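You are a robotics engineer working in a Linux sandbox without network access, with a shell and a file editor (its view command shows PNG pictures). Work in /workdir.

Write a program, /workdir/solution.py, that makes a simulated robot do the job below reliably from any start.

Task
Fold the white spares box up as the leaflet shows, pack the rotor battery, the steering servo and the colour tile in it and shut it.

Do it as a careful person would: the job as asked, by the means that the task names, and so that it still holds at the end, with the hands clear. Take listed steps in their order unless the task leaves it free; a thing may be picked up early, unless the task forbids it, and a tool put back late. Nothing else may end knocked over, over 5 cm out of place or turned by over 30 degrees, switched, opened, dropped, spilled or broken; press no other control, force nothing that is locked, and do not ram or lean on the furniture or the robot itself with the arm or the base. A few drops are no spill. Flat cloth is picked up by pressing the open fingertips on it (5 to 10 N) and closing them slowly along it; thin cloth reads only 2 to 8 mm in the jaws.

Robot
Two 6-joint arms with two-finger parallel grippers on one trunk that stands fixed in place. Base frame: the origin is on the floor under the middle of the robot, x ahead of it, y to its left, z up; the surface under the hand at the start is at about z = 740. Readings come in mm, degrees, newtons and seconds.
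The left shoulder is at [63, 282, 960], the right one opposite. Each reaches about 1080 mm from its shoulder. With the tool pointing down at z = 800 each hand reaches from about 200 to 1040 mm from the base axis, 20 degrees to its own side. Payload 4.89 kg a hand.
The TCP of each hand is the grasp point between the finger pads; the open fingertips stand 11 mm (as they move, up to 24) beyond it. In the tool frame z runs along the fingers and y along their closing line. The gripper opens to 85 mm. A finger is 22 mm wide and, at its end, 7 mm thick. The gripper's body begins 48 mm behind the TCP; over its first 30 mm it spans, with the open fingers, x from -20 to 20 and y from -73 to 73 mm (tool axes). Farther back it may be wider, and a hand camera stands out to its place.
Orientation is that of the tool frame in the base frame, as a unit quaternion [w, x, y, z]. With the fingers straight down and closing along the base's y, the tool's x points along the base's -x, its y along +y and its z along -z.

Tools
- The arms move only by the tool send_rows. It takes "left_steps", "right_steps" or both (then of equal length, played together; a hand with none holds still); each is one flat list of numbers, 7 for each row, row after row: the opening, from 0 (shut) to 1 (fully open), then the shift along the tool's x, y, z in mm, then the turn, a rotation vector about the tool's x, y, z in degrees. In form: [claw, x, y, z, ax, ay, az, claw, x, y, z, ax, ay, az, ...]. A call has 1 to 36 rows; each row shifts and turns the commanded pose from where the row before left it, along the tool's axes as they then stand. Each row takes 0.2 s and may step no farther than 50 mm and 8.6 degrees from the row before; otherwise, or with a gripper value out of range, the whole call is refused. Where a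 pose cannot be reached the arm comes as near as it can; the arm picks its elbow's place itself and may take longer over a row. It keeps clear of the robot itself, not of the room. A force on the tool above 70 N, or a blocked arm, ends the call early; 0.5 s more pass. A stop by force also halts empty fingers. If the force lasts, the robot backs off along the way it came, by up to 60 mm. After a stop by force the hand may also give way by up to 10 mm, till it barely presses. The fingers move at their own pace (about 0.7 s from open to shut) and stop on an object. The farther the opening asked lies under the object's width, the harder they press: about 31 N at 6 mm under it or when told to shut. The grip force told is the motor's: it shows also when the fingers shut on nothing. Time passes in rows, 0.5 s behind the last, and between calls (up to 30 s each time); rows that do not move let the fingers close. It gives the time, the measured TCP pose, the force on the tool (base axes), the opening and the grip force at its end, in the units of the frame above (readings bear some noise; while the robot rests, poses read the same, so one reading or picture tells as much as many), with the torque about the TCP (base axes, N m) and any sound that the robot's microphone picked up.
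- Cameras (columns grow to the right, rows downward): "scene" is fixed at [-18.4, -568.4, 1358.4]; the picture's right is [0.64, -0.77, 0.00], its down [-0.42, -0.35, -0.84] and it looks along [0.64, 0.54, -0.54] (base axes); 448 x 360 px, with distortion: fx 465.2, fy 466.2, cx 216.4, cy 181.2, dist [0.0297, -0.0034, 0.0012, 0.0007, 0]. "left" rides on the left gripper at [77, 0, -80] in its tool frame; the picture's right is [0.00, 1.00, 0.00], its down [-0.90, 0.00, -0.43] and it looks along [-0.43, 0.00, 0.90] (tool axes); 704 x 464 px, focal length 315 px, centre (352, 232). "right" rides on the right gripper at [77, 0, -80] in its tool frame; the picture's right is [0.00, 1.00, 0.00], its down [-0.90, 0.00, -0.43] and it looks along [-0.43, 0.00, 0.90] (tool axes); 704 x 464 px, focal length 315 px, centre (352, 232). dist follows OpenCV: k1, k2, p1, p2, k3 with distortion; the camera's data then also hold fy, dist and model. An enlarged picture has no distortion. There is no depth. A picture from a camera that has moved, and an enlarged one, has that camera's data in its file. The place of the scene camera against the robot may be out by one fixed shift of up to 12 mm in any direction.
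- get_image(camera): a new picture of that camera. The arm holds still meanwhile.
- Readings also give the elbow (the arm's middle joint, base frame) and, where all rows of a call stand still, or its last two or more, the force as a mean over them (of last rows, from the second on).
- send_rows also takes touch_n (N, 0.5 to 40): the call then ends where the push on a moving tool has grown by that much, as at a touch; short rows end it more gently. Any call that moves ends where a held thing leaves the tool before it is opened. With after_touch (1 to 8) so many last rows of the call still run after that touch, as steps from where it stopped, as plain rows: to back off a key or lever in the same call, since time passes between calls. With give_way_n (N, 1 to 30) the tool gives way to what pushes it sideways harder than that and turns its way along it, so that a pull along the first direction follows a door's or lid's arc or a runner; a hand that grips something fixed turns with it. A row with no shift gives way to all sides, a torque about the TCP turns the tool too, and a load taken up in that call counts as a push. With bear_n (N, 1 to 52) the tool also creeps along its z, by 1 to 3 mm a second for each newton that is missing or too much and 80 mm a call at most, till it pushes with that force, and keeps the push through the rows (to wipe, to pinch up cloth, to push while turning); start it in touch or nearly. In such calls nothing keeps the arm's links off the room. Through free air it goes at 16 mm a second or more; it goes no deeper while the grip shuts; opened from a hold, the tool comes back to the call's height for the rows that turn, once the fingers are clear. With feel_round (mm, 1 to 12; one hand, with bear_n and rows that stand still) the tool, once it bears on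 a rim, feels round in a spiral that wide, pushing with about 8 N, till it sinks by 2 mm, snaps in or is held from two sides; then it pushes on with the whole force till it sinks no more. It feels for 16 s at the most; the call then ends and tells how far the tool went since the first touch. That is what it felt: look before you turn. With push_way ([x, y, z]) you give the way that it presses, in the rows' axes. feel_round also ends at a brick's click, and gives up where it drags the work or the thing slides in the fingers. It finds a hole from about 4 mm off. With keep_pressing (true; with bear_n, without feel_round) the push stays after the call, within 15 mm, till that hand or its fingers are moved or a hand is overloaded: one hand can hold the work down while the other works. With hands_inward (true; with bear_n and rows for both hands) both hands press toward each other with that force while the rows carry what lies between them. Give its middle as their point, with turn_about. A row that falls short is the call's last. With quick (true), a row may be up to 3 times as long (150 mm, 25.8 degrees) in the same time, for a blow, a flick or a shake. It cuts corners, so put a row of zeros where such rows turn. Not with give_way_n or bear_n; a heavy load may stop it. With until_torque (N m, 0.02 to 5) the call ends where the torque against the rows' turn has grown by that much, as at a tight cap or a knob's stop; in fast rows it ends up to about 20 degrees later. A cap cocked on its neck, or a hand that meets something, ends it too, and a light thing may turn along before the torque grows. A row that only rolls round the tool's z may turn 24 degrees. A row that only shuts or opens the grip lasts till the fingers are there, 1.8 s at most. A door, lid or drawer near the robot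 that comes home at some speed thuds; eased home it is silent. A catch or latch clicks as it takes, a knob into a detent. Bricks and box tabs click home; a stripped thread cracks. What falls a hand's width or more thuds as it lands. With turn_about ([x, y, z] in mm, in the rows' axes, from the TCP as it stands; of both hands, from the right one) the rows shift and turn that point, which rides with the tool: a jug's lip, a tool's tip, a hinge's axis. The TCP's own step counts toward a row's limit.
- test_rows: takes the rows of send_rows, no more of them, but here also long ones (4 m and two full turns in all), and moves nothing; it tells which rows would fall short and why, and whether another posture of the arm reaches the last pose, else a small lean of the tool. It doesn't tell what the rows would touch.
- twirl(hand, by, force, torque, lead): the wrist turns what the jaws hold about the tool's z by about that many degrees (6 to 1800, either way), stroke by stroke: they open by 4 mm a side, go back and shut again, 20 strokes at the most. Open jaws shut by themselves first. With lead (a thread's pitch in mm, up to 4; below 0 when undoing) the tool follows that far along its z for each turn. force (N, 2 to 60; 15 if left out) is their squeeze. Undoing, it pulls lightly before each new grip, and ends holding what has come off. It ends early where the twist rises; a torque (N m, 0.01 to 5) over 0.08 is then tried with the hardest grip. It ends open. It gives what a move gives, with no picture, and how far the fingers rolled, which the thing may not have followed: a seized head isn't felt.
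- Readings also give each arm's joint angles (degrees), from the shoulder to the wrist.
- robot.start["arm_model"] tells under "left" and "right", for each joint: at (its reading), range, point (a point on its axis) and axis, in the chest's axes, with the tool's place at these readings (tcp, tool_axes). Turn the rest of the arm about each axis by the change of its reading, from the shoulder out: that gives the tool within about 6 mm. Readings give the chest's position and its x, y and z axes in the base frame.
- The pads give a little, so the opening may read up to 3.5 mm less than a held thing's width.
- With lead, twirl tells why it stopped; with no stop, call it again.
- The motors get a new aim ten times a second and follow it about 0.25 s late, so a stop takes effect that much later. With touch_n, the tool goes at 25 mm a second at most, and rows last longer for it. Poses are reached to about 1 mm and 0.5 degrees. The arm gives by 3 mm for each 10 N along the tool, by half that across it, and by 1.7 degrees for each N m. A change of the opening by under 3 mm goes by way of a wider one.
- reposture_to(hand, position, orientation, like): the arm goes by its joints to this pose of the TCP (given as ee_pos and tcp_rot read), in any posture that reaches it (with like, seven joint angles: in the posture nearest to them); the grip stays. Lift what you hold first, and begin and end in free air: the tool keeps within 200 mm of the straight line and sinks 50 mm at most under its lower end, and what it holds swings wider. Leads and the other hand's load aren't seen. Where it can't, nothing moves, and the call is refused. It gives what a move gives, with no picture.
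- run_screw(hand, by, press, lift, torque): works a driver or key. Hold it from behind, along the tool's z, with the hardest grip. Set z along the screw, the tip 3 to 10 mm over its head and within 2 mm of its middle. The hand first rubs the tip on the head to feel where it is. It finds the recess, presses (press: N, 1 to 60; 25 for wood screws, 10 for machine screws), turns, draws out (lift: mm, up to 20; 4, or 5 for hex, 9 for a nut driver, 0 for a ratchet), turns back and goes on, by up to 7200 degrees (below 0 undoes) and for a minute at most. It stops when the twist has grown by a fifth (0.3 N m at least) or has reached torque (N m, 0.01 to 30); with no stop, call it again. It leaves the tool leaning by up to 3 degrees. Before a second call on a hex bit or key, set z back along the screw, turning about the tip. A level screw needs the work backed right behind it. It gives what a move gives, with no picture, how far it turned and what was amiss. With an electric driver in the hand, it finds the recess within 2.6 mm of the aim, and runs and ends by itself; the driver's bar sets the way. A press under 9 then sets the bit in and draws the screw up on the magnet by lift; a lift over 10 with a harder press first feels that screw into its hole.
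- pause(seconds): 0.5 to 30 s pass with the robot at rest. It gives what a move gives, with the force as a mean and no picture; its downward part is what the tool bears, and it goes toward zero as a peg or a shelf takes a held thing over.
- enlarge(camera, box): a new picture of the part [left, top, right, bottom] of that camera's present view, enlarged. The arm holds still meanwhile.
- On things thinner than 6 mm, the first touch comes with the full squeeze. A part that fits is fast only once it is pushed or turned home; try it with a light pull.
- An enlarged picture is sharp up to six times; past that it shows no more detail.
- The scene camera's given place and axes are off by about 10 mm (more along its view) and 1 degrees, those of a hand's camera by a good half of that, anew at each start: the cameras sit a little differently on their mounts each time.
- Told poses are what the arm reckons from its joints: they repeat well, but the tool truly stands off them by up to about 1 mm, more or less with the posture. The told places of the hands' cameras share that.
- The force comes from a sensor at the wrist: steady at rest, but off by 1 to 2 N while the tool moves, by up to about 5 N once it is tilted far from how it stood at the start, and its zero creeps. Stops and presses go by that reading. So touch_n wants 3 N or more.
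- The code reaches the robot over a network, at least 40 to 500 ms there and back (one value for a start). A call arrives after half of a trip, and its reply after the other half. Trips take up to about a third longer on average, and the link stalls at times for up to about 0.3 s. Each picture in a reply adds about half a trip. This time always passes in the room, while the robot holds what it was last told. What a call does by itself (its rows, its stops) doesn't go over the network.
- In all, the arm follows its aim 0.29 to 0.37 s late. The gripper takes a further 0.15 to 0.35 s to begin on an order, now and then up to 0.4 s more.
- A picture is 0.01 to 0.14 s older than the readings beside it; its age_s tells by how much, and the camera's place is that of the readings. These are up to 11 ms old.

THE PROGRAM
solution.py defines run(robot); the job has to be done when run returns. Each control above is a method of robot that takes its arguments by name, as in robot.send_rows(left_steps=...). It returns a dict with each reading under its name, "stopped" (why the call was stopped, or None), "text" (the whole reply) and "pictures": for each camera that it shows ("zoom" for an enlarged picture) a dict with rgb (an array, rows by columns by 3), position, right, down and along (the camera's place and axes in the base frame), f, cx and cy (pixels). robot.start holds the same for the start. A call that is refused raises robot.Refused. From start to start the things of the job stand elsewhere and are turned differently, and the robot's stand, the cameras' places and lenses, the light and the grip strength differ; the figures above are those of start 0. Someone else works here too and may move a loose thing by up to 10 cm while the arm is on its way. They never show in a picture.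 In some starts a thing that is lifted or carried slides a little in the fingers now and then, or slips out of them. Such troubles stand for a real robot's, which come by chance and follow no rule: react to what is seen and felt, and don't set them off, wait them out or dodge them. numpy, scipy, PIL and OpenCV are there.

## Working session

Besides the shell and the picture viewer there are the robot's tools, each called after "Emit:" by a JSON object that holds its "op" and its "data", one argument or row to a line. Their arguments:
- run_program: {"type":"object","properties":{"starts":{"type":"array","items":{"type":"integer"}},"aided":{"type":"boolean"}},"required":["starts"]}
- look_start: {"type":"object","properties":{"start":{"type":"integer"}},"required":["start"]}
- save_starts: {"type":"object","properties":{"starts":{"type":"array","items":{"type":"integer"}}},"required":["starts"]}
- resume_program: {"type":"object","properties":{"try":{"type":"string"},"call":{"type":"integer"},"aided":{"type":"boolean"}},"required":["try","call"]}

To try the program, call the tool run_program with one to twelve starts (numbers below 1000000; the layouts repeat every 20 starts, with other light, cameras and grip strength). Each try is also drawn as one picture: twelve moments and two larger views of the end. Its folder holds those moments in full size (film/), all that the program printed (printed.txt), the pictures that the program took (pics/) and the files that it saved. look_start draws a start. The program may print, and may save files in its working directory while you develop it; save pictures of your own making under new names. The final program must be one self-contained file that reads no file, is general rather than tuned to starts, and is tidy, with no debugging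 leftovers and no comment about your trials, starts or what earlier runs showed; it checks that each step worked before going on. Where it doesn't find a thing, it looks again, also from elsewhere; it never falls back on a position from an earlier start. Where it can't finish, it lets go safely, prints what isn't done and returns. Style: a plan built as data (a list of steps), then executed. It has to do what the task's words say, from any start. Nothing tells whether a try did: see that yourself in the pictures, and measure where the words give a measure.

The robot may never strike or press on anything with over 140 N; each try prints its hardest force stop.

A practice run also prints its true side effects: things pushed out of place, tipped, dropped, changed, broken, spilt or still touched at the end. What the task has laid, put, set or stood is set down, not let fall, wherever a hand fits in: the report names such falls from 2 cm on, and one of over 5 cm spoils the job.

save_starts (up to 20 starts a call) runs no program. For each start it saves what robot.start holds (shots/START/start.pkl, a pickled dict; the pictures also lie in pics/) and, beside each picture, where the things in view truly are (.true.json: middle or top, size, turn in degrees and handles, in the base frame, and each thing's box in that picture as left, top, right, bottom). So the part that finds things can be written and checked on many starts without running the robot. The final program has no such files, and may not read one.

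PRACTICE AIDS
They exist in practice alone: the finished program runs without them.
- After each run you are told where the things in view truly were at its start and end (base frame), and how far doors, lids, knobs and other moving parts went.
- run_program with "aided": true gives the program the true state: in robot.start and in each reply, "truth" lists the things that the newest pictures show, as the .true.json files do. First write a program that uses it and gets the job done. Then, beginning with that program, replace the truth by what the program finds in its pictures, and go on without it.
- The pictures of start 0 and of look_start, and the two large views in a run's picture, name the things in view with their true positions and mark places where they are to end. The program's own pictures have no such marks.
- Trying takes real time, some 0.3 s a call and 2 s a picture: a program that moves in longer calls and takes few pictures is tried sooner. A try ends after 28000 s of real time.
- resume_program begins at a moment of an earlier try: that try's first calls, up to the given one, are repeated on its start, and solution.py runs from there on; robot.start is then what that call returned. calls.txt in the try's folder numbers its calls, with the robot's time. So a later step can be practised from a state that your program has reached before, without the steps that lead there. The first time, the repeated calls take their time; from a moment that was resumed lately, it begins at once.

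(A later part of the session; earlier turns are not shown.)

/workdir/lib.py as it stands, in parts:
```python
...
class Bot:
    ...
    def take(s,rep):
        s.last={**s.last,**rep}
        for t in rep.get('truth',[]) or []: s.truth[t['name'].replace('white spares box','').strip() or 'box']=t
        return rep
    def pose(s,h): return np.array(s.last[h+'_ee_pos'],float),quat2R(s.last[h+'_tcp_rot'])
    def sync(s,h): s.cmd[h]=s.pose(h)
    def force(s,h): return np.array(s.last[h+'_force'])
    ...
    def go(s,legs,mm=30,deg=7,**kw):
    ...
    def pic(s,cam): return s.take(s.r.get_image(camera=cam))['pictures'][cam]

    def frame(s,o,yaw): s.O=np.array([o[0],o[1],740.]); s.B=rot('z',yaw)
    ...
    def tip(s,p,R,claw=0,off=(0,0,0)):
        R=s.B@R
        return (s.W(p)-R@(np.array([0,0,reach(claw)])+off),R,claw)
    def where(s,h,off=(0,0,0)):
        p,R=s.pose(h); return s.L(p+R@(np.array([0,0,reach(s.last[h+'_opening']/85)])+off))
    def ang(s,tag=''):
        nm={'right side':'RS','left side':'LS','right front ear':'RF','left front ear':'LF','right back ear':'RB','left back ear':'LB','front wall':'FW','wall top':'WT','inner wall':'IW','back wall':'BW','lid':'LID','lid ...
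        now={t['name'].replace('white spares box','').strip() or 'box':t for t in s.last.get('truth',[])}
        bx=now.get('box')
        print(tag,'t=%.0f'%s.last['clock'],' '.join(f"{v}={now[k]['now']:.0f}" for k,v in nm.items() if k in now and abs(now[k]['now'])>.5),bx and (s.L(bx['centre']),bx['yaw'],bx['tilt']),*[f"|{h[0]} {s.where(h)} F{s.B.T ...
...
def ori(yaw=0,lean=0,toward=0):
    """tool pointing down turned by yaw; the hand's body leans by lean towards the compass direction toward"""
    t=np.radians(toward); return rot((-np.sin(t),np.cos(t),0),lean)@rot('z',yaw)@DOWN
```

Emit:
{"op": "resume_program", "data": {
  "try": "006_start3",
  "call": 18,
  "aided": true
}}

```text
start 3: the program ran to its end; ended at 132 s after 25 calls; force stops 0; side effects: fs box is still touched; fs box right side is still touched; picture: runs/007_start3/film.png
truly, at the start (base frame, mm): white spares box middle [553.0, 44.0, 741.0], turned -179.0 degrees; rotor battery middle [646.0, 292.0, 750.0], turned 35.0 degrees; white spares box inside top [553.0, 42.0, 743.0], turned -179.0 degrees; steering servo middle [459.0, 267.0, 750.0], turned 69.0 degrees; colour tile middle [447.0, -289.0, 749.0], turned 167.0 degrees; white spares box left lid wing middle [665.0, -143.0, 741.0], turned to 0.0 degrees (shut 90.0, open 0.0); white spares box lid flap middle [556.0, -227.0, 741.0], turned to 0.0 degrees (shut 90.0, open 0.0); white spares box lid middle [555.0, -142.0, 741.0], turned to -0.0 degrees (shut 90.0, open 0.0); white spares box left back ear middle [674.0, -50.0, 741.0], turned to 0.0 degrees (shut 90.0, open 0.0); white spares box inner wall middle [551.0, 192.0, 741.0], turned to 0.0 degrees (shut 90.0, open 0.0); white spares box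 wall top middle [551.0, 166.0, 741.0], turned to -0.0 degrees (shut 90.0, open 0.0); white spares box back wall middle [554.0, -52.0, 741.0], turned to -0.0 degrees (shut 90.0, open 0.0); white spares box front wall middle [552.0, 139.0, 741.0], turned to -0.0 degrees (shut 90.0, open 0.0); white spares box right lid wing middle [445.0, -146.0, 741.0], turned to 0.0 degrees (shut 90.0, open 0.0); white spares box right front ear middle [432.0, 140.0, 741.0], turned to -0.0 degrees (shut 90.0, open 0.0); white spares box left front ear middle [672.0, 142.0, 741.0], turned to -0.0 degrees (shut 90.0, open 0.0)
truly, at the end (base frame, mm): white spares box middle [556.0, 44.0, 741.0], turned -180.0 degrees; rotor battery middle [646.0, 292.0, 750.0], turned 35.0 degrees; white spares box inside top [556.0, 42.0, 743.0], turned -180.0 degrees; steering servo middle [459.0, 267.0, 750.0], turned 69.0 degrees; colour tile middle [447.0, -289.0, 749.0], turned 167.0 degrees; white spares box right side middle [452.0, 44.0, 764.0], turned to 70.9 degrees (shut 90.0, open 0.0); white spares box back wall middle [556.0, -51.0, 741.0], turned to 0.1 degrees (shut 90.0, open 0.0); white spares box right front ear middle [452.0, 141.0, 764.0], turned to -0.8 degrees (shut 90.0, open 0.0); white spares box left side middle [676.0, 44.0, 742.0], turned to 0.1 degrees (shut 90.0, open 0.0); white spares box left back ear middle [676.0, -50.0, 742.0], turned to 0.1 degrees (shut 90.0, open 0.0); white spares box right back ear middle [452.0, -51.0, 763.0], turned to -0.8 degrees (shut 90.0, open 0.0); white spares box front wall middle [556.0, 139.0, 742.0], turned to -0.0 degrees (shut 90.0, open 0.0); white spares box lid middle [557.0, -141.0, 742.0], turned to -0.1 degrees (shut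 90.0, open 0.0); white spares box left front ear middle [676.0, 142.0, 742.0], turned to -0.0 degrees (shut 90.0, open 0.0); white spares box wall top middle [556.0, 166.0, 742.0], turned to -0.0 degrees (shut 90.0, open 0.0); white spares box left lid wing middle [666.0, -144.0, 742.0], turned to -0.0 degrees (shut 90.0, open 0.0)
truly, parts that move: white spares box left lid wing turns from 90 (shut) to 0 (open) degrees: 0 at the start, 0 to 0 on the way, -0 at the end; white spares box lid flap turns from 90 (shut) to 0 (open) degrees: 0 at the start, 0 to 0 on the way, 0 at the end; white spares box lid turns from 90 (shut) to 0 (open) degrees: -0 at the start, -0.1 to -0 on the way, -0.1 at the end; white spares box left back ear turns from 90 (shut) to 0 (open) degrees: 0 at the start, 0 to 0.1 on the way, 0.1 at the end; white spares box inner wall turns from 90 (shut) to 0 (open) degrees: 0 at the start, 0 to 0 on the way, -0 at the end; white spares box wall top turns from 90 (shut) to 0 (open) degrees: -0 at the start, -0 to -0 on the way, -0 at the end; white spares box back wall turns from 90 (shut) to 0 (open) degrees: -0 at the start, -0 to 0.2 on the way, 0.1 at the end; white spares box front wall turns from 90 (shut) to 0 (open) degrees: -0 at the start, -0 to -0 on the way, -0 at the end
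 |r [ 30.5 -29.2   2.6] F[ 2.6 -0.4 22.4] 
   released t=46 RS=26 (array([-0.2,  0.4,  1. ]), -180.0, 0) |l [-178.3   20.6   31.5] F[ 0.4 -0.2 -0.3] |r [ 30.4 -29.1   2.6] F[ 2.3 -0.5 22.3] 
90 t=51 RS=89 (array([-0.2,  0.4,  1. ]), -180.0, 0) |l [-109.7   19.7   38.2] F[-3.6  0.5  0.8] |r [ 31.  -29.4   2.9] F[ 3.5 -0.9 21.8] 
   released t=52 RS=43 (array([-0.2,  0.4,  1. ]), -180.0, 0) |l [-154.8   19.1   37.4] F[ 0.5 -0.4 -0.2] |r [ 30.9 -29.4   2.8] F[ 3.2 -0.6 22. ] 
90 t=56 RS=88 (array([0.8, 0.4, 1. ]), -180.0, 0) |l [-107.4   18.9   47.9] F[-4.1  0.8 23.1] |r [ 31.  -29.5   2.9] F[ 3.9 -0.6 21.5] 
1 s t=57 RS=88 (array([0.8, 0.4, 1. ]), -180.0, 0) |l [-107.3   18.9   47.9] F[-3.9  0.5 23.2] |r [ 31.  -29.5   2.9] F[ 4.1 -0.7 21.5] 
20 s t=78 RS=89 (array([-0.2,  0.4,  1. ]), -180.0, 0) |l [-107.1   18.9   47.9] F[-3.8  0.6 23.3] |r [ 30.8 -29.5   2.8] F[ 3.4 -0.3 21.2] 
   released t=80 RS=51 (array([-0.2,  0.4,  1. ]), -180.0, 0) |l [-151.4   18.8   47.5] F[-0.2 -0.4 -0.3] |r [ 30.9 -29.5   2.8] F[ 2.9 -1.  21.7] 
90 t=83 RS=89 (array([-0.2,  0.4,  1. ]), -180.0, 0) |l [-109.6   19.7   38.6] F[-2.6 -0.9 -1.6] |r [ 30.8 -29.4   2.8] F[ 2.6 -0.5 22.1] 
105 t=84 RS=105 (array([-0.2,  0.4,  1. ]), -180.0, 0) |l [-99.5  19.6  38.2] F[-3.8 -0.6 -1. ] |r [ 30.8 -29.4   2.8] F[ 2.7 -0.7 22.2] 
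   released t=86 RS=55 (array([-0.2,  0.4,  1. ]), -180.0, 0) |l [-144.1   19.2   37.9] F[ 0.4 -0.5  0.4] |r [ 30.8 -29.4   2.8] F[ 2.6 -0.8 22.6] 
115 t=89 RS=114 (array([-0.2,  0.4,  1. ]), -180.0, 0) |l [-93.5  19.6  36.2] F[-4.2 -0.6  0. ] |r [ 30.8 -29.4   2.8] F[ 2.7 -1.1 22.3] 
   released t=91 RS=59 (array([-0.2,  0.4,  1. ]), -180.0, 0) |l [-137.9   18.7   36.5] F[0.  0.2 0. ] |r [ 30.8 -29.4   2.8] F[ 2.6 -1.4 22.2] 
125 t=94 RS=125 (array([-0.2,  0.4,  1. ]), -180.0, 0) |l [-87.1  19.5  33.8] F[-4.1 -0.1  0.5] |r [ 30.7 -29.4   2.8] F[ 2.7 -0.9 22.5] 
   released t=96 RS=64 (array([-0.2,  0.4,  1. ]), -180.0, 0) |l [-130.7   18.1   34. ] F[ 0.2 -0.2  0. ] |r [ 30.7 -29.4   2.8] F[ 2.7 -0.9 22.2] 
135 t=100 RS=135 RF=-1 RB=-1 (array([-0.2,  0.4,  1. ]), -180.0, 0) |l [-81.1  18.4  30.6] F[-5.2 -0.8  1.1] |r [ 30.7 -29.4   2.8] F[ 2.9 -0.7 22.3] 
   released t=101 RS=71 RF=-1 RB=-1 (array([-0.2,  0.4,  1. ]), -180.0, 0) |l [-124.6   17.    31.5] F[ 0.1 -0.6 -0.2] |r [ 30.7 -29.4   2.8] F[ 2.5 -0.8 22.1] 
30 s t=132 RS=71 RF=-1 RB=-1 (array([-0.2,  0.4,  1. ]), -180.0, 0) |l [-124.6   17.1   31.5] F[-0.4 -0.3 -0.1] |r [ 30.4 -29.3   2.8] F[ 1.6 -0.9 22.3]
```

```bash
cd /workdir; cat > e.py <<'E'
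def run(robot):
    b=Bot(robot); b.frame((556.2,43.6),0.3); b.claw={'left':0,'right':0}
    Rl=ori(0)
    def tipat(a,L=36):
        r=np.radians(a); return b.tip((-96.5-L*np.cos(r)-1.5*np.sin(r)-11,20,1.5+L*np.sin(r)-1.5*np.cos(r)),Rl)
    def fold(a): b.go([{'left':tipat(x)} for x in np.linspace(60,a,12)]); b.ang(a); return a
    def release(a):
        b.go([{'left':tipat(x)} for x in np.linspace(a,50,10)]); b.ang('   released')
    release(70)
    release(fold(135))
    release(fold(150))
    release(fold(165))
    fold(165); b.take(robot.pause(seconds=10)); b.ang('10 s'); release(165)
    release(fold(174))
    fold(174); b.take(robot.pause(seconds=10)); b.ang('10 s'); release(174)
    fold(174); b.take(robot.pause(seconds=30)); b.ang('30 s'); release(174)
    b.take(robot.pause(seconds=30)); b.ang('30 s')
    b.take(robot.pause(seconds=30)); b.ang('30 s')
    release(fold(190))
E
cat lib.py e.py > solution.py
```

```text
(no output)
```

Emit:
{"op": "resume_program", "data": {
  "try": "007_start3",
  "call": 42,
  "aided": true
}}

```text
start 3: the program ran to its end; ended at 264 s after 22 calls; force stops 0; side effects: fs box is still touched; picture: runs/008_start3/film.png
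truly, at the start (base frame, mm): white spares box middle [553.0, 44.0, 741.0], turned -179.0 degrees; rotor battery middle [646.0, 292.0, 750.0], turned 35.0 degrees; white spares box inside top [553.0, 42.0, 743.0], turned -179.0 degrees; steering servo middle [459.0, 267.0, 750.0], turned 69.0 degrees; colour tile middle [447.0, -289.0, 749.0], turned 167.0 degrees; white spares box left lid wing middle [665.0, -143.0, 741.0], turned to 0.0 degrees (shut 90.0, open 0.0); white spares box lid flap middle [556.0, -227.0, 741.0], turned to 0.0 degrees (shut 90.0, open 0.0); white spares box lid middle [555.0, -142.0, 741.0], turned to -0.0 degrees (shut 90.0, open 0.0); white spares box left back ear middle [674.0, -50.0, 741.0], turned to 0.0 degrees (shut 90.0, open 0.0); white spares box inner wall middle [551.0, 192.0, 741.0], turned to 0.0 degrees (shut 90.0, open 0.0); white spares box wall top middle [551.0, 166.0, 741.0], turned to -0.0 degrees (shut 90.0, open 0.0); white spares box back wall middle [554.0, -52.0, 741.0], turned to -0.0 degrees (shut 90.0, open 0.0); white spares box front wall middle [552.0, 139.0, 741.0], turned to -0.0 degrees (shut 90.0, open 0.0); white spares box right lid wing middle [445.0, -146.0, 741.0], turned to 0.0 degrees (shut 90.0, open 0.0); white spares box right front ear middle [432.0, 140.0, 741.0], turned to -0.0 degrees (shut 90.0, open 0.0); white spares box left front ear middle [672.0, 142.0, 741.0], turned to -0.0 degrees (shut 90.0, open 0.0)
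truly, at the end (base frame, mm): white spares box middle [557.0, 44.0, 741.0], turned 180.0 degrees; rotor battery middle [646.0, 292.0, 750.0], turned 35.0 degrees; white spares box inside top [557.0, 42.0, 743.0], turned 180.0 degrees; steering servo middle [459.0, 267.0, 750.0], turned 69.0 degrees; colour tile middle [447.0, -289.0, 749.0], turned 167.0 degrees; white spares box right side middle [463.0, 44.0, 765.0], turned to 96.7 degrees (shut 90.0, open 0.0); white spares box back wall middle [557.0, -51.0, 742.0], turned to 0.2 degrees (shut 90.0, open 0.0); white spares box right front ear middle [443.0, 133.0, 767.0], turned to -45.2 degrees (shut 90.0, open 0.0); white spares box left side middle [677.0, 44.0, 742.0], turned to 0.2 degrees (shut 90.0, open 0.0); white spares box left back ear middle [676.0, -51.0, 742.0], turned to 0.2 degrees (shut 90.0, open 0.0); white spares box right back ear middle [444.0, -43.0, 767.0], turned to -45.3 degrees (shut 90.0, open 0.0); white spares box front wall middle [557.0, 139.0, 742.0], turned to 0.0 degrees (shut 90.0, open 0.0); white spares box lid middle [556.0, -141.0, 742.0], turned to -0.2 degrees (shut 90.0, open 0.0); white spares box left front ear middle [677.0, 141.0, 742.0], turned to -0.0 degrees (shut 90.0, open 0.0); white spares box wall top middle [557.0, 166.0, 742.0], turned to -0.0 degrees (shut 90.0, open 0.0); white spares box inner wall middle [557.0, 193.0, 742.0], turned to -0.0 degrees (shut 90.0, open 0.0)
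truly, parts that move: white spares box left lid wing turns from 90 (shut) to 0 (open) degrees: 0 at the start, 0 to 0 on the way, 0 at the end; white spares box lid flap turns from 90 (shut) to 0 (open) degrees: 0 at the start, 0 to 0 on the way, 0 at the end; white spares box lid turns from 90 (shut) to 0 (open) degrees: -0 at the start, -0.2 to -0 on the way, -0.2 at the end; white spares box left back ear turns from 90 (shut) to 0 (open) degrees: 0 at the start, 0 to 0.2 on the way, 0.2 at the end; white spares box inner wall turns from 90 (shut) to 0 (open) degrees: 0 at the start, 0 to 0 on the way, -0 at the end; white spares box wall top turns from 90 (shut) to 0 (open) degrees: -0 at the start, -0 to -0 on the way, -0 at the end; white spares box back wall turns from 90 (shut) to 0 (open) degrees: -0 at the start, -0 to 0.2 on the way, 0.2 at the end; white spares box front wall turns from 90 (shut) to 0 (open) degrees: -0 at the start, -0 to -0 on the way, 0 at the end
F[ 3.3 -0.5 21.4] 
   released t=122 RS=83 RF=-26 RB=-26 (array([-0.2,  0.4,  1. ]), -180.0, 0) |l [-132.8   19.1   27.6] F[-0.1  0.1  0.2] |r [ 30.5 -29.3   2.7] F[ 2.  -0.7 22. ] 
165 t=125 RS=157 RF=-62 RB=-62 (array([-0.2,  0.4,  1. ]), -180.0, 0) |l [-75.9  19.4  16.4] F[-7.9  0.5 13. ] |r [ 30.5 -29.3   2.7] F[ 2.7 -0.3 21.8] 
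10 s t=135 RS=159 RF=-74 RB=-74 (array([0.8, 0.4, 1. ]), -180.0, 0) |l [-75.3  19.2  15.1] F[-6.5  0.7 10.8] |r [ 30.6 -29.4   2.7] F[ 2.6 -0.6 21.7] 
   released t=138 RS=95 RF=-42 RB=-42 (array([0.8, 0.4, 1. ]), -180.0, 0) |l [-132.1   19.5   27.7] F[ 0.1 -0.6  0.1] |r [ 30.6 -29.3   2.7] F[ 2.3 -0.6 22.1] 
174 t=141 RS=161 RF=-79 RB=-79 (array([0.8, 0.4, 1. ]), -180.0, 0) |l [-74.7  19.6  13.8] F[-11.2   2.1  20.1] |r [ 30.5 -29.3   2.8] F[ 3.4 -0.8 21.4] 
   released t=144 RS=96 RF=-43 RB=-43 (array([0.8, 0.4, 1. ]), -180.0, 0) |l [-132.3   19.4   27.7] F[ 0.2 -0.6  0.1] |r [ 30.6 -29.3   2.7] F[ 2.2 -0.6 22.2] 
174 t=147 RS=161 RF=-79 RB=-79 (array([0.8, 0.4, 1. ]), -180.0, 0) |l [-74.7  19.5  13.6] F[-12.6   2.3  21. ] |r [ 30.5 -29.3   2.8] F[ 3.4 -0.7 21.1] 
10 s t=158 RS=161 RF=-79 RB=-79 (array([0.8, 0.4, 1. ]), 180.0, 0) |l [-74.5  19.5  13.6] F[-12.    1.9  21.2] |r [ 30.7 -29.4   2.8] F[ 3.9 -0.7 21.3] 
   released t=160 RS=96 RF=-45 RB=-45 (array([0.8, 0.4, 1. ]), 180.0, 0) |l [-132.7   19.3   27.7] F[-0.2 -0.6 -0.4] |r [ 30.7 -29.4   2.7] F[ 2.7 -0.7 22.4] 
174 t=164 RS=161 RF=-79 RB=-79 (array([0.8, 0.4, 1. ]), 180.0, 0) |l [-74.5  19.5  13.8] F[-10.2   2.3  19.8] |r [ 30.7 -29.4   2.8] F[ 3.8 -0.8 21.3] 
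30 s t=194 RS=161 RF=-79 RB=-79 (array([0.8, 0.4, 1. ]), 180.0, 0) |l [-74.   19.4  13.8] F[-8.7  1.8 19.7] |r [ 30.9 -29.5   2.8] F[ 4.4 -1.1 20.7] 
   released t=197 RS=96 RF=-45 RB=-45 (array([0.8, 0.4, 1. ]), 180.0, 0) |l [-132.8   19.7   27.9] F[ 0.2 -0.5  0.2] |r [ 30.9 -29.5   2.7] F[ 3.4 -1.4 21.8] 
30 s t=228 RS=96 RF=-45 RB=-45 (array([0.8, 0.4, 1. ]), 180.0, 0) |l [-132.7   19.7   27.9] F[ 0.5 -0.4  0. ] |r [ 30.6 -29.4   2.7] F[ 2.8 -0.9 22. ] 
30 s t=258 RS=96 RF=-45 RB=-45 (array([0.8, 0.4, 1. ]), 180.0, 0) |l [-132.7   19.7   27.9] F[ 0.4 -0.  -0.2] |r [ 30.3 -29.3   2.7] F[ 1.9 -0.7 21.6] 
190 t=261 RS=162 RF=-79 RB=-79 (array([0.8, 0.4, 1. ]), 180.0, 0) |l [-74.3  20.   12.8] F[-17.1   5.   43.8] |r [ 30.3 -29.3   2.8] F[ 3.9 -0.2 19.7] 
   released t=264 RS=97 RF=-45 RB=-45 (array([0.8, 0.4, 1. ]), 180.0, 0) |l [-132.8   19.6   27.7] F[ 0.1 -0.   0.1] |r [ 30.3 -29.3   2.7] F[ 1.9 -1.2 22. ]
```

```bash
cd /workdir; cut -c1-150 runs/008_start3/printed.txt | head -8; ls runs/008_start3/film; head -8 runs/007_start3/printed.txt | cut -c1-150
```

```text
   released t=104 RS=70 RF=-1 RB=-1 (array([-0.2,  0.4,  1. ]), -180.0, 0) |l [-132.4   19.5   27.8] F[-0.1 -0.3  0.4] |r [ 30.6 -29.4   2.7] F[ 2.3 -
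135 t=107 RS=134 RF=-1 RB=-1 (array([-0.2,  0.4,  1. ]), -180.0, 0) |l [-84.1  19.6  28.2] F[-3.8 -0.8  1.1] |r [ 30.6 -29.4   2.7] F[ 2.3 -0.9 22.3] 
   released t=110 RS=73 RF=-1 RB=-1 (array([-0.2,  0.4,  1. ]), -180.0, 0) |l [-132.4   19.4   27.8] F[-0.2  0.2  0.2] |r [ 30.5 -29.4   2.7] F[ 2.  -
150 t=113 RS=143 RF=-15 RB=-15 (array([-0.2,  0.4,  1. ]), -180.0, 0) |l [-80.2  19.5  24. ] F[-9.7  0.1 10. ] |r [ 30.5 -29.4   2.7] F[ 2.6 -0.7 21.6
   released t=116 RS=78 RF=-5 RB=-5 (array([-0.2,  0.4,  1. ]), -180.0, 0) |l [-132.8   19.6   27.8] F[-0.  -0.5  0.2] |r [ 30.5 -29.3   2.7] F[ 2.2 -
165 t=119 RS=150 RF=-34 RB=-34 (array([-0.2,  0.4,  1. ]), -180.0, 0) |l [-77.6  19.6  20.3] F[-15.8   2.4  22.7] |r [ 30.5 -29.3   2.8] F[ 3.3 -0.5 2
   released t=122 RS=83 RF=-26 RB=-26 (array([-0.2,  0.4,  1. ]), -180.0, 0) |l [-132.8   19.1   27.6] F[-0.1  0.1  0.2] |r [ 30.5 -29.3   2.7] F[ 2. 
165 t=125 RS=157 RF=-62 RB=-62 (array([-0.2,  0.4,  1. ]), -180.0, 0) |l [-75.9  19.4  16.4] F[-7.9  0.5 13. ] |r [ 30.5 -29.3   2.7] F[ 2.7 -0.3 21.8
00_27s.png
01_43s.png
02_51s.png
03_78s.png
04_89s.png
05_100s.png
06_107s.png
07_122s.png
08_144s.png
09_194s.png
10_227s.png
11_264s.png
down t=39 RS=11 (array([-0.2,  0.4,  1. ]), -180.0, 0) |l [-160.2   20.     0.4] F[-0.1 -0.2  0.7] |r [ 30.3 -29.2   2.6] F[ 1.6 -0.9 22.6] 
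edge t=40 RS=11 (array([-0.2,  0.4,  1. ]), -180.0, 0) |l [-154.4   19.9    0.3] F[-11.1  -0.    2.7] |r [ 30.4 -29.2   2.6] F[ 2.3 -0.7 22.2] 
a25 t=42 RS=23 (array([-0.2,  0.4,  1. ]), -180.0, 0) |l [-151.5   20.    10.1] F[-9.2 -1.   0.6] |r [ 30.4 -29.2   2.6] F[ 2.2 -0.5 22.2] 
a40 t=43 RS=38 (array([-0.2,  0.4,  1. ]), -180.0, 0) |l [-145.7   20.1   20.6] F[-10.    0.1   1.9] |r [ 30.5 -29.2   2.6] F[ 2.3 -0.6 22.3] 
a60 t=45 RS=59 (array([-0.2,  0.4,  1. ]), -180.0, 0) |l [-133.2   20.2   31.5] F[-6.6  0.5  3.1] |r [ 30.5 -29.2   2.6] F[ 2.6 -0.4 22.4] 
   released t=46 RS=26 (array([-0.2,  0.4,  1. ]), -180.0, 0) |l [-178.3   20.6   31.5] F[ 0.4 -0.2 -0.3] |r [ 30.4 -29.1   2.6] F[ 2.3 -0.5 22.3] 
90 t=51 RS=89 (array([-0.2,  0.4,  1. ]), -180.0, 0) |l [-109.7   19.7   38.2] F[-3.6  0.5  0.8] |r [ 31.  -29.4   2.9] F[ 3.5 -0.9 21.8] 
   released t=52 RS=43 (array([-0.2,  0.4,  1. ]), -180.0, 0) |l [-154.8   19.1   37.4] F[ 0.5 -0.4 -0.2] |r [ 30.9 -29.4   2.8] F[ 3.2 -0.6 22. ] 
```

View /workdir/runs/008_start3/film.png

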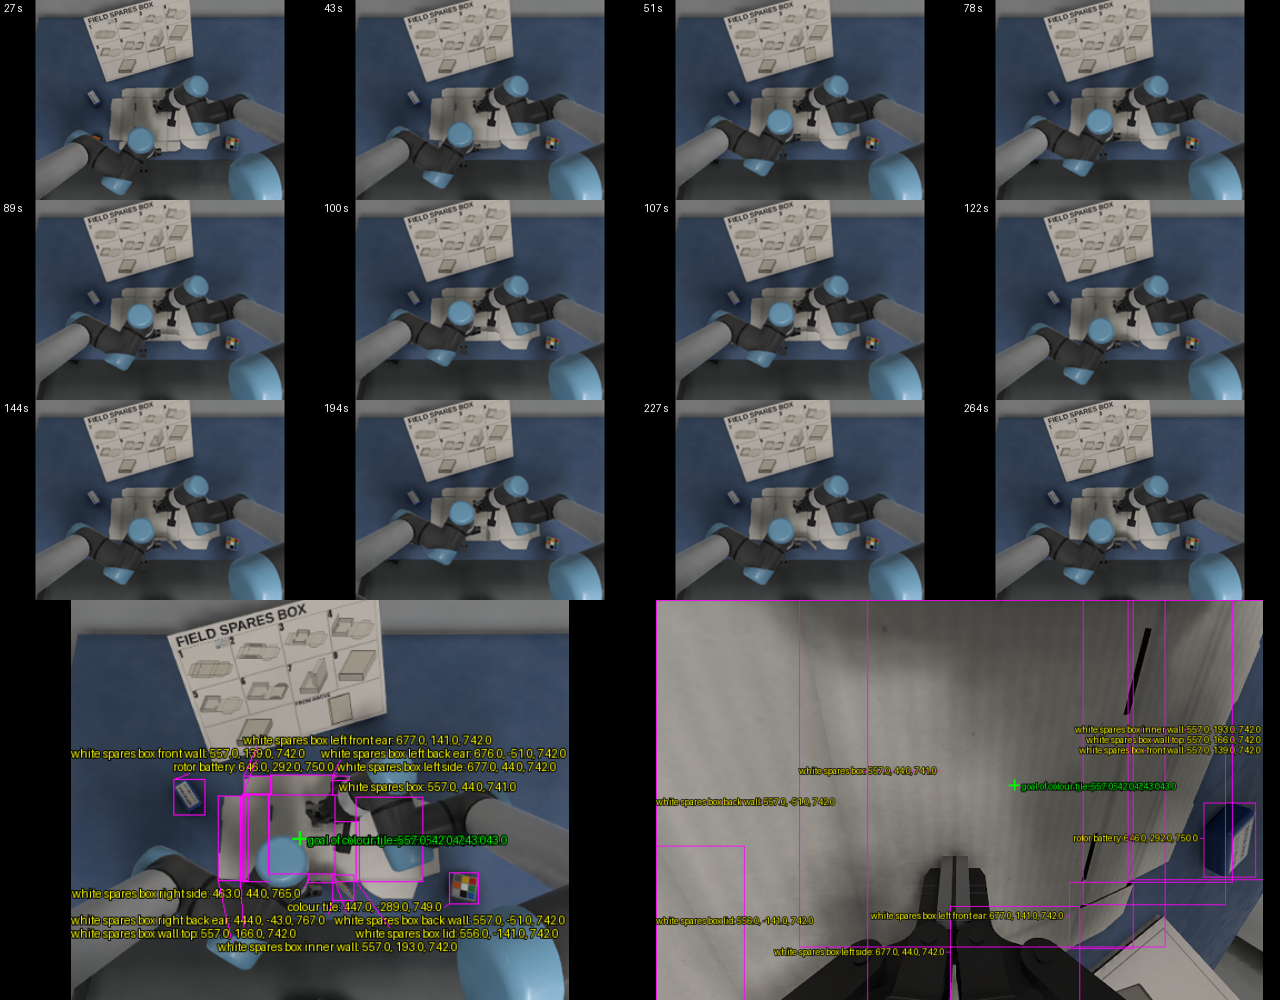

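```bash
cd /workdir
cat > prim.py <<'E'

U=np.array([1.,0,0]);V=np.array([0,1.,0]);Z=np.array([0,0,1.])
def sind(a): return np.sin(np.radians(a))
def cosd(a): return np.cos(np.radians(a))
class Work(Bot):
    def truthframe(s):
        t=[t for t in s.last['truth'] if t['name']=='white spares box'][0]
        s.frame(t['centre'],t['yaw']+180)
    def to(s,h,p,R,claw=0,**kw): return s.go({h:s.tip(p,R,claw)},**kw)
    def path(s,h,pts,R,claw=0,**kw): return s.go([{h:s.tip(p,R,claw)} for p in pts],**kw)
    def settle(s,h):
        p,R=s.pose(h)
        if np.linalg.norm(p-s.cmd[h][0])>1.5: print('resync',h,p-s.cmd[h][0]); s.sync(h)
    def lift(s,h,z=110):
        p=s.where(h); s.sync(h); R=s.B.T@s.cmd[h][1]
        s.to(h,(p[0],p[1],z),R,s.claw[h]); s.settle(h)
    def hold(s,h,p,R,claw=.6,n=24):
        s.path(h,[(p[0],p[1],110),(p[0],p[1],13)],R,claw)
        s.to(h,(p[0],p[1],-4),R,claw,mm=2,touch_n=3)
        way=s.cmd[h][1].T@-Z
        s.take(s.r.send_rows(**{h+'_steps':[claw,0,0,0,0,0,0]*4},bear_n=n,keep_pressing=True,push_way=way.tolist())); s.sync(h); s.ang('hold')
    def edge(s,h,H,e,L,R):
        p=H+e*(L+11+7)
        s.path(h,[p+Z*110,p+Z*5],R)
        s.to(h,p-Z*4,R,mm=1.5,touch_n=3); z0=s.where(h)[2]
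        s.path(h,[p+Z*(z0+.2),H+e*(L+11-7)+Z*(z0+.2)],R,mm=1.5,touch_n=4); s.ang('edge')
        q=s.where(h)
        return H+e*((q-H)@e-11-L), z0
    def fold(s,h,H,e,L,R,goal,wait=8,first=26,r=None):
        H=np.array(H,float); H,z0=s.edge(h,H,e,L,R); H=H+Z*z0
        def face(a,r): return H+Z*1.5+r*(cosd(a)*e+sind(a)*Z)+1.5*(sind(a)*e-cosd(a)*Z)+11*e
        pts=[H+e*(L+11-1)-Z*.5]+[H+e*((L-2.8)*cosd(a)+11+1.5*sind(a))+Z*((L-2)*sind(a)-.5) for a in np.linspace(0,first,8)]
        s.path(h,pts,R); s.ang('first')
        s.path(h,[pts[-1]+e*14,H+e*(L+11+5)+Z*5,H+e*(L+11+5)+Z*.3],R,mm=8); s.ang('second')
        pts=[]
        for a in np.linspace(6,90,15):
            p=face(a,L-2*np.clip((75-a)/30,0,1)); p[2]=max(z0+.3,p[2]-np.interp(a,[6,50,90],[5,6,9])); pts.append(p)
        r=r or L-9
        over=[face(a,r) for a in np.linspace(90,goal,int((goal-90)/7)+2)[1:]]
        s.path(h,pts+over,R); s.ang('over')
        s.take(s.r.pause(seconds=wait)); s.ang('held')
        back=over[::-1]+[face(85,r),face(70,r)+e*5]
        s.path(h,back+[back[-1]+Z*70],R); s.ang('rest')
    def ear(s,h,su,sv,R,goal,wait=8,r=42,z=24):
        H=np.array([su*96.5,sv*68.4,0]); Rl=R
        def at(a):
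            d=cosd(a)*sv*V-sind(a)*su*U; n=sind(a)*sv*V+cosd(a)*su*U
            c=Rl@np.array([11*np.sign(n@Rl[:,0]),7.5*np.sign(n@Rl[:,1]),0])
            return H+r*d+n*(1.5+c@n)+Z*z
        pts=[at(-35)+Z*80,at(-35)]+[at(a) for a in np.linspace(-30,goal,20)]
        s.path(h,pts,R); s.ang('ear over')
        s.take(s.r.pause(seconds=wait)); s.ang('held')
        pts=[at(a) for a in np.linspace(goal,72,9)]
        s.path(h,pts+[pts[-1]+Z*80],R); s.ang('ear rest')
E
cat > e.py <<'E'
def run(robot):
    import time; t0=time.time()
    b=Work(robot); b.frame((553,43.6),0.7)
    Rh=ori(90,30,-90); Rl=ori(0)
    b.go({'left':b.tip((-160,20,120),Rl),'right':b.tip((0,-40,120),Rh,.6)})
    b.pic('scene'); b.pic('left')
    b.hold('right',(0,-40),Rh)
    b.fold('left',(-96.5,20,0),-U,45.5,Rl,146)
    b.path('left',[(-130,120,120),(160,120,120)],Rl)
    b.fold('left',(96.5,20,0),U,45.5,Rl,146)
    b.ear('left',1,1,Rl,155)
    b.ear('left',-1,1,Rl,155)
    b.pic('scene'); b.pic('right'); b.ang('end')
    print(time.time()-t0)
E
cat lib.py prim.py e.py > solution.py
```

```text
(no output)
```

Emit:
{"op": "run_program", "data": {
  "starts": [3],
  "aided": true
}}

```text
start 3: the program ran to its end; ended at 104 s after 31 calls; force stops 0; side effects: fs box is still touched; picture: runs/009_start3/film.png
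truly, at the start (base frame, mm): white spares box middle [553.0, 44.0, 741.0], turned -179.0 degrees; rotor battery middle [646.0, 292.0, 750.0], turned 35.0 degrees; white spares box inside top [553.0, 42.0, 743.0], turned -179.0 degrees; steering servo middle [459.0, 267.0, 750.0], turned 69.0 degrees; colour tile middle [447.0, -289.0, 749.0], turned 167.0 degrees; white spares box left lid wing middle [665.0, -143.0, 741.0], turned to 0.0 degrees (shut 90.0, open 0.0); white spares box lid flap middle [556.0, -227.0, 741.0], turned to 0.0 degrees (shut 90.0, open 0.0); white spares box lid middle [555.0, -142.0, 741.0], turned to -0.0 degrees (shut 90.0, open 0.0); white spares box left back ear middle [674.0, -50.0, 741.0], turned to 0.0 degrees (shut 90.0, open 0.0); white spares box inner wall middle [551.0, 192.0, 741.0], turned to 0.0 degrees (shut 90.0, open 0.0); white spares box wall top middle [551.0, 166.0, 741.0], turned to -0.0 degrees (shut 90.0, open 0.0); white spares box back wall middle [554.0, -52.0, 741.0], turned to -0.0 degrees (shut 90.0, open 0.0); white spares box front wall middle [552.0, 139.0, 741.0], turned to -0.0 degrees (shut 90.0, open 0.0); white spares box right lid wing middle [445.0, -146.0, 741.0], turned to 0.0 degrees (shut 90.0, open 0.0); white spares box right front ear middle [432.0, 140.0, 741.0], turned to -0.0 degrees (shut 90.0, open 0.0); white spares box left front ear middle [672.0, 142.0, 741.0], turned to -0.0 degrees (shut 90.0, open 0.0)
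truly, at the end (base frame, mm): white spares box middle [553.0, 44.0, 741.0], turned -179.0 degrees; rotor battery middle [646.0, 292.0, 750.0], turned 35.0 degrees; white spares box inside top [553.0, 42.0, 743.0], turned -179.0 degrees; steering servo middle [459.0, 267.0, 750.0], turned 69.0 degrees; colour tile middle [447.0, -289.0, 749.0], turned 167.0 degrees; white spares box back wall middle [554.0, -51.0, 741.0], turned to 0.1 degrees (shut 90.0, open 0.0); white spares box left back ear middle [656.0, -49.0, 764.0], turned to -1.0 degrees (shut 90.0, open 0.0); white spares box left side middle [654.0, 46.0, 765.0], turned to 77.5 degrees (shut 90.0, open 0.0); white spares box right back ear middle [434.0, -52.0, 742.0], turned to 0.1 degrees (shut 90.0, open 0.0); white spares box right side middle [433.0, 42.0, 742.0], turned to 0.9 degrees (shut 90.0, open 0.0); white spares box lid middle [556.0, -141.0, 742.0], turned to -0.1 degrees (shut 90.0, open 0.0); white spares box left front ear middle [625.0, 114.0, 771.0], turned to 88.9 degrees (shut 90.0, open 0.0); white spares box right front ear middle [431.0, 140.0, 742.0], turned to -0.0 degrees (shut 90.0, open 0.0); white spares box front wall middle [551.0, 139.0, 742.0], turned to -0.0 degrees (shut 90.0, open 0.0); white spares box wall top middle [551.0, 166.0, 742.0], turned to -0.0 degrees (shut 90.0, open 0.0); white spares box inner wall middle [551.0, 193.0, 742.0], turned to -0.0 degrees (shut 90.0, open 0.0)
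truly, parts that move: white spares box left lid wing turns from 90 (shut) to 0 (open) degrees: 0 at the start, 0 to 0 on the way, -0 at the end; white spares box lid flap turns from 90 (shut) to 0 (open) degrees: 0 at the start, 0 to 0 on the way, 0 at the end; white spares box lid turns from 90 (shut) to 0 (open) degrees: -0 at the start, -0.1 to -0 on the way, -0.1 at the end; white spares box left back ear turns from 90 (shut) to 0 (open) degrees: 0 at the start, -7.8 to 0.1 on the way, -1 at the end; white spares box inner wall turns from 90 (shut) to 0 (open) degrees: 0 at the start, 0 to 0 on the way, -0 at the end; white spares box wall top turns from 90 (shut) to 0 (open) degrees: -0 at the start, -0 to -0 on the way, -0 at the end; white spares box back wall turns from 90 (shut) to 0 (open) degrees: -0 at the start, -0 to 0.1 on the way, 0.1 at the end; white spares box front wall turns from 90 (shut) to 0 (open) degrees: -0 at the start, -0 to -0 on the way, -0 at the end
 |l [-162.2   19.8    0.8] F[-0.3  0.   0.3] |r [  0.3 -39.6   7.7] F[-3.8 -1.2 23.6] 
over t=24 RS=1 (array([0. , 0.4, 1. ]), -179.0, 0) |l [-82.2  20.7  24. ] F[-0.3  0.1  0.3] |r [  0.3 -39.6   7.7] F[-3.7 -1.2 23.5] 
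held t=33 RS=1 (array([0. , 0.4, 1. ]), -179.0, 0) |l [-82.4  20.8  23.9] F[-0.1  0.1  0.2] |r [  0.4 -39.6   7.7] F[-3.6 -1.  23.6] 
rest t=36 RS=1 (array([0. , 0.4, 1. ]), -179.0, 0) |l [-130.7   20.4  105.5] F[ 0.   0.  -0.1] |r [  0.4 -39.6   7.8] F[-3.8 -1.  23.4] 
edge t=46 RS=1 LS=1 (array([0. , 0.4, 1. ]), -179.0, 0) |l [153.8  19.8   0.9] F[2.  0.4 0.7] |r [  0.4 -39.6   7.7] F[-2.1 -1.1 23.5] stopped in row 9 (left hand): the force on the too
first t=49 RS=1 LS=21 (array([0. , 0.4, 1. ]), -179.0, 0) |l [150.4  20.7  18.1] F[ 9.2 -0.6 -1.9] |r [  0.1 -39.4   7.7] F[-3.2 -0.8 23.7] 
second t=50 RS=1 LS=4 (array([0. , 0.4, 1. ]), -179.0, 0) |l [158.6  19.9   0.4] F[ 0.2 -0.3  1.1] |r [  0.1 -39.4   7.7] F[-3.  -0.7 23.9] 
over t=56 RS=1 LS=137 LF=-4 LB=-4 (array([0. , 0.4, 1. ]), -179.0, 0) |l [81.  20.2 27.1] F[4.7 0.3 6. ] |r [ -0.  -39.3   7.7] F[-3.  -0.8 23.6] 
held t=64 RS=1 LS=138 LF=-8 LB=-8 (array([0. , 0.4, 1. ]), -179.0, 0) |l [80.5 20.2 26.6] F[3.7 0.2 5.6] |r [ -0.  -39.3   7.7] F[-3.  -0.4 23.7] 
rest t=68 RS=1 LS=82 LF=-1 LB=-1 (array([0. , 0.4, 1. ]), -179.0, 0) |l [127.5  19.9 105. ] F[ 0.2  0.3 -0.4] |r [  0.1 -39.3   7.7] F[-2.6 -0.4 23.1] 
ear over t=74 RS=1 LS=78 LF=150 LB=-1 (array([0. , 0.4, 1. ]), -179.0, 0) |l [65.5 36.7 23.5] F[-0.7  0.5  0.3] |r [  0.1 -39.3   7.7] F[-2.9  0.  23.5] 
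held t=82 RS=1 LS=78 LF=150 LB=-1 (array([0. , 0.4, 1. ]), -179.0, 0) |l [65.5 36.6 23.5] F[-0.9  0.6  0.2] |r [  0.2 -39.3   7.7] F[-2.5 -0.3 23.5] 
ear rest t=86 RS=1 LS=78 LF=89 LB=-1 (array([0. , 0.4, 1. ]), -179.0, 0) |l [ 60.3  92.9 103.3] F[-0.  -0.4 -0.3] |r [  0.2 -39.3   7.7] F[-2.6 -0.8 23.9] 
ear over t=92 RS=1 LS=78 LF=89 LB=-1 (array([0. , 0.4, 1. ]), -179.0, 0) |l [-66.   36.7  23.8] F[0.1 0.2 0. ] |r [  0.3 -39.3   7.7] F[-2.3 -1.  23.7] 
held t=101 RS=1 LS=78 LF=89 LB=-1 (array([0. , 0.4, 1. ]), -179.0, 0) |l [-66.   36.7  23.8] F[ 0.3 -0.1 -0.1] |r [  0.3 -39.3   7.7] F[-2.1 -0.6 23.6] 
ear rest t=104 RS=1 LS=78 LF=89 LB=-1 (array([0. , 0.4, 1. ]), -179.0, 0) |l [-61.   93.3 103.8] F[-0.2 -0.3 -0.3] |r [  0.3 -39.3   7.8] F[-1.9 -0.5 23.6] 
end t=104 RS=1 LS=78 LF=89 LB=-1 (array([0. , 0.4, 1. ]), -179.0, 0) |l [-61.   93.3 103.8] F[-0.2 -0.3 -0.3] |r [  0.3 -39.3   7.8] F[-1.9 -0.5 23.6] 
162.23448777198792
```

```bash
cd /workdir; head -4 runs/009_start3/printed.txt | cut -c1-200; cat runs/009_start3/calls.txt | head -12
```

```text
hold t=9  (array([0. , 0.4, 1. ]), -179.0, 0) |l [-160.4   20.3  120.1] F[-0.1  0.1 -0.1] |r [ -0.  -39.7   7.8] F[-3.8 -1.8 23.4] 
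edge t=14  (array([0. , 0.4, 1. ]), -179.0, 0) |l [-157.8   20.5    0.3] F[-0.5  0.3  0.2] |r [  0.  -39.7   7.8] F[-3.8 -1.8 23.4] stopped in row 5 (left hand): the force on the too
first t=17 RS=1 (array([0. , 0.4, 1. ]), -179.0, 0) |l [-151.2   20.3   19.1] F[-0.  -0.1 -0.8] |r [  0.2 -39.6   7.7] F[-4.2 -1.  23.7] 
second t=19 RS=1 (array([0. , 0.4, 1. ]), -179.0, 0) |l [-162.2   19.8    0.8] F[-0.3  0.   0.3] |r [  0.3 -39.6   7.7] F[-3.8 -1.2 23.6] 
1 3.5 s send_rows
2 3.6 s get_image
3 3.7 s get_image
4 5.5 s send_rows
5 7.0 s send_rows
6 9.2 s send_rows
7 10.9 s send_rows
8 12.7 s send_rows
9 14.3 s send_rows
10 16.8 s send_rows
11 18.6 s send_rows
12 24.1 s send_rows
```

```bash
cd /workdir; python3 - <<'E'
s=open('prim.py').read()
a=s.index("    def edge("); b=s.index("    def fold(")
s=s[:a]+'''    def edge(s,h,H,e,L,R):
        p=H+e*(L+11+5)
        s.path(h,[p+Z*110,p+Z*5],R)
        s.to(h,p-Z*4,R,mm=1.5,touch_n=3); z0=s.where(h)[2]
        s.to(h,p+Z*(z0+.5),R); f0=s.B.T@s.force(h)@e
        d=L+11-1
        for k in range(5):
            s.to(h,H+e*d+Z*(z0+.2),R,mm=2); f=s.B.T@s.force(h)@e-f0
            print('  edge',d-L-11,round(f,1),s.where(h))
            if f>4: break
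            d-=2
        return H+e*((s.where(h)-H)@e-11-L+.05*f), z0
'''+s[b:]
s=s.replace("def fold(s,h,H,e,L,R,goal,wait=8,first=26,r=None)","def fold(s,h,H,e,L,R,goal,wait=5,first=29,r=None)")
s=s.replace("def ear(s,h,su,sv,R,goal,wait=8","def ear(s,h,su,sv,R,goal,wait=5")
s=s.replace("pts=[at(-35)+Z*80,at(-35)]+[at(a) for a in np.linspace(-30,goal,20)]","pts=[at(-35)+Z*80,at(-35)]+[at(a) for a in np.linspace(-30,goal,16)]")
open('prim.py','w').write(s)
E
cat > e.py <<'E'
def run(robot):
    import time; t0=time.time()
    b=Work(robot); b.frame((553,43.6),0.7)
    Rh=ori(-90,22,90); Rf=ori(0)
    b.go({'right':b.tip((-160,-25,120),Rf),'left':b.tip((0,30,120),Rh,.6)})
    b.pic('scene')
    b.hold('left',(0,30),Rh)
    b.fold('right',(-96.5,-25,0),-U,45.5,Rf,146)
    b.path('right',[(-130,-130,120),(160,-130,120)],Rf)
    b.fold('right',(96.5,-25,0),U,45.5,Rf,146)
    Re=ori(0,12,-90)
    b.ear('right',1,-1,Re,158)
    b.ear('right',-1,-1,Re,158)
    b.lift('left')
    Rh=ori(90,22,-90); Re=ori(0,12,90)
    b.go({'left':b.tip((130,130,120),Re),'right':b.tip((0,-25,120),Rh,.6)})
    b.hold('right',(0,-25),Rh)
    b.ear('left',1,1,Re,158)
    b.ear('left',-1,1,Re,158)
    b.pic('scene'); b.ang('end')
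    print(time.time()-t0)
E
cat lib.py prim.py e.py > solution.py
```

```text
(no output)
```

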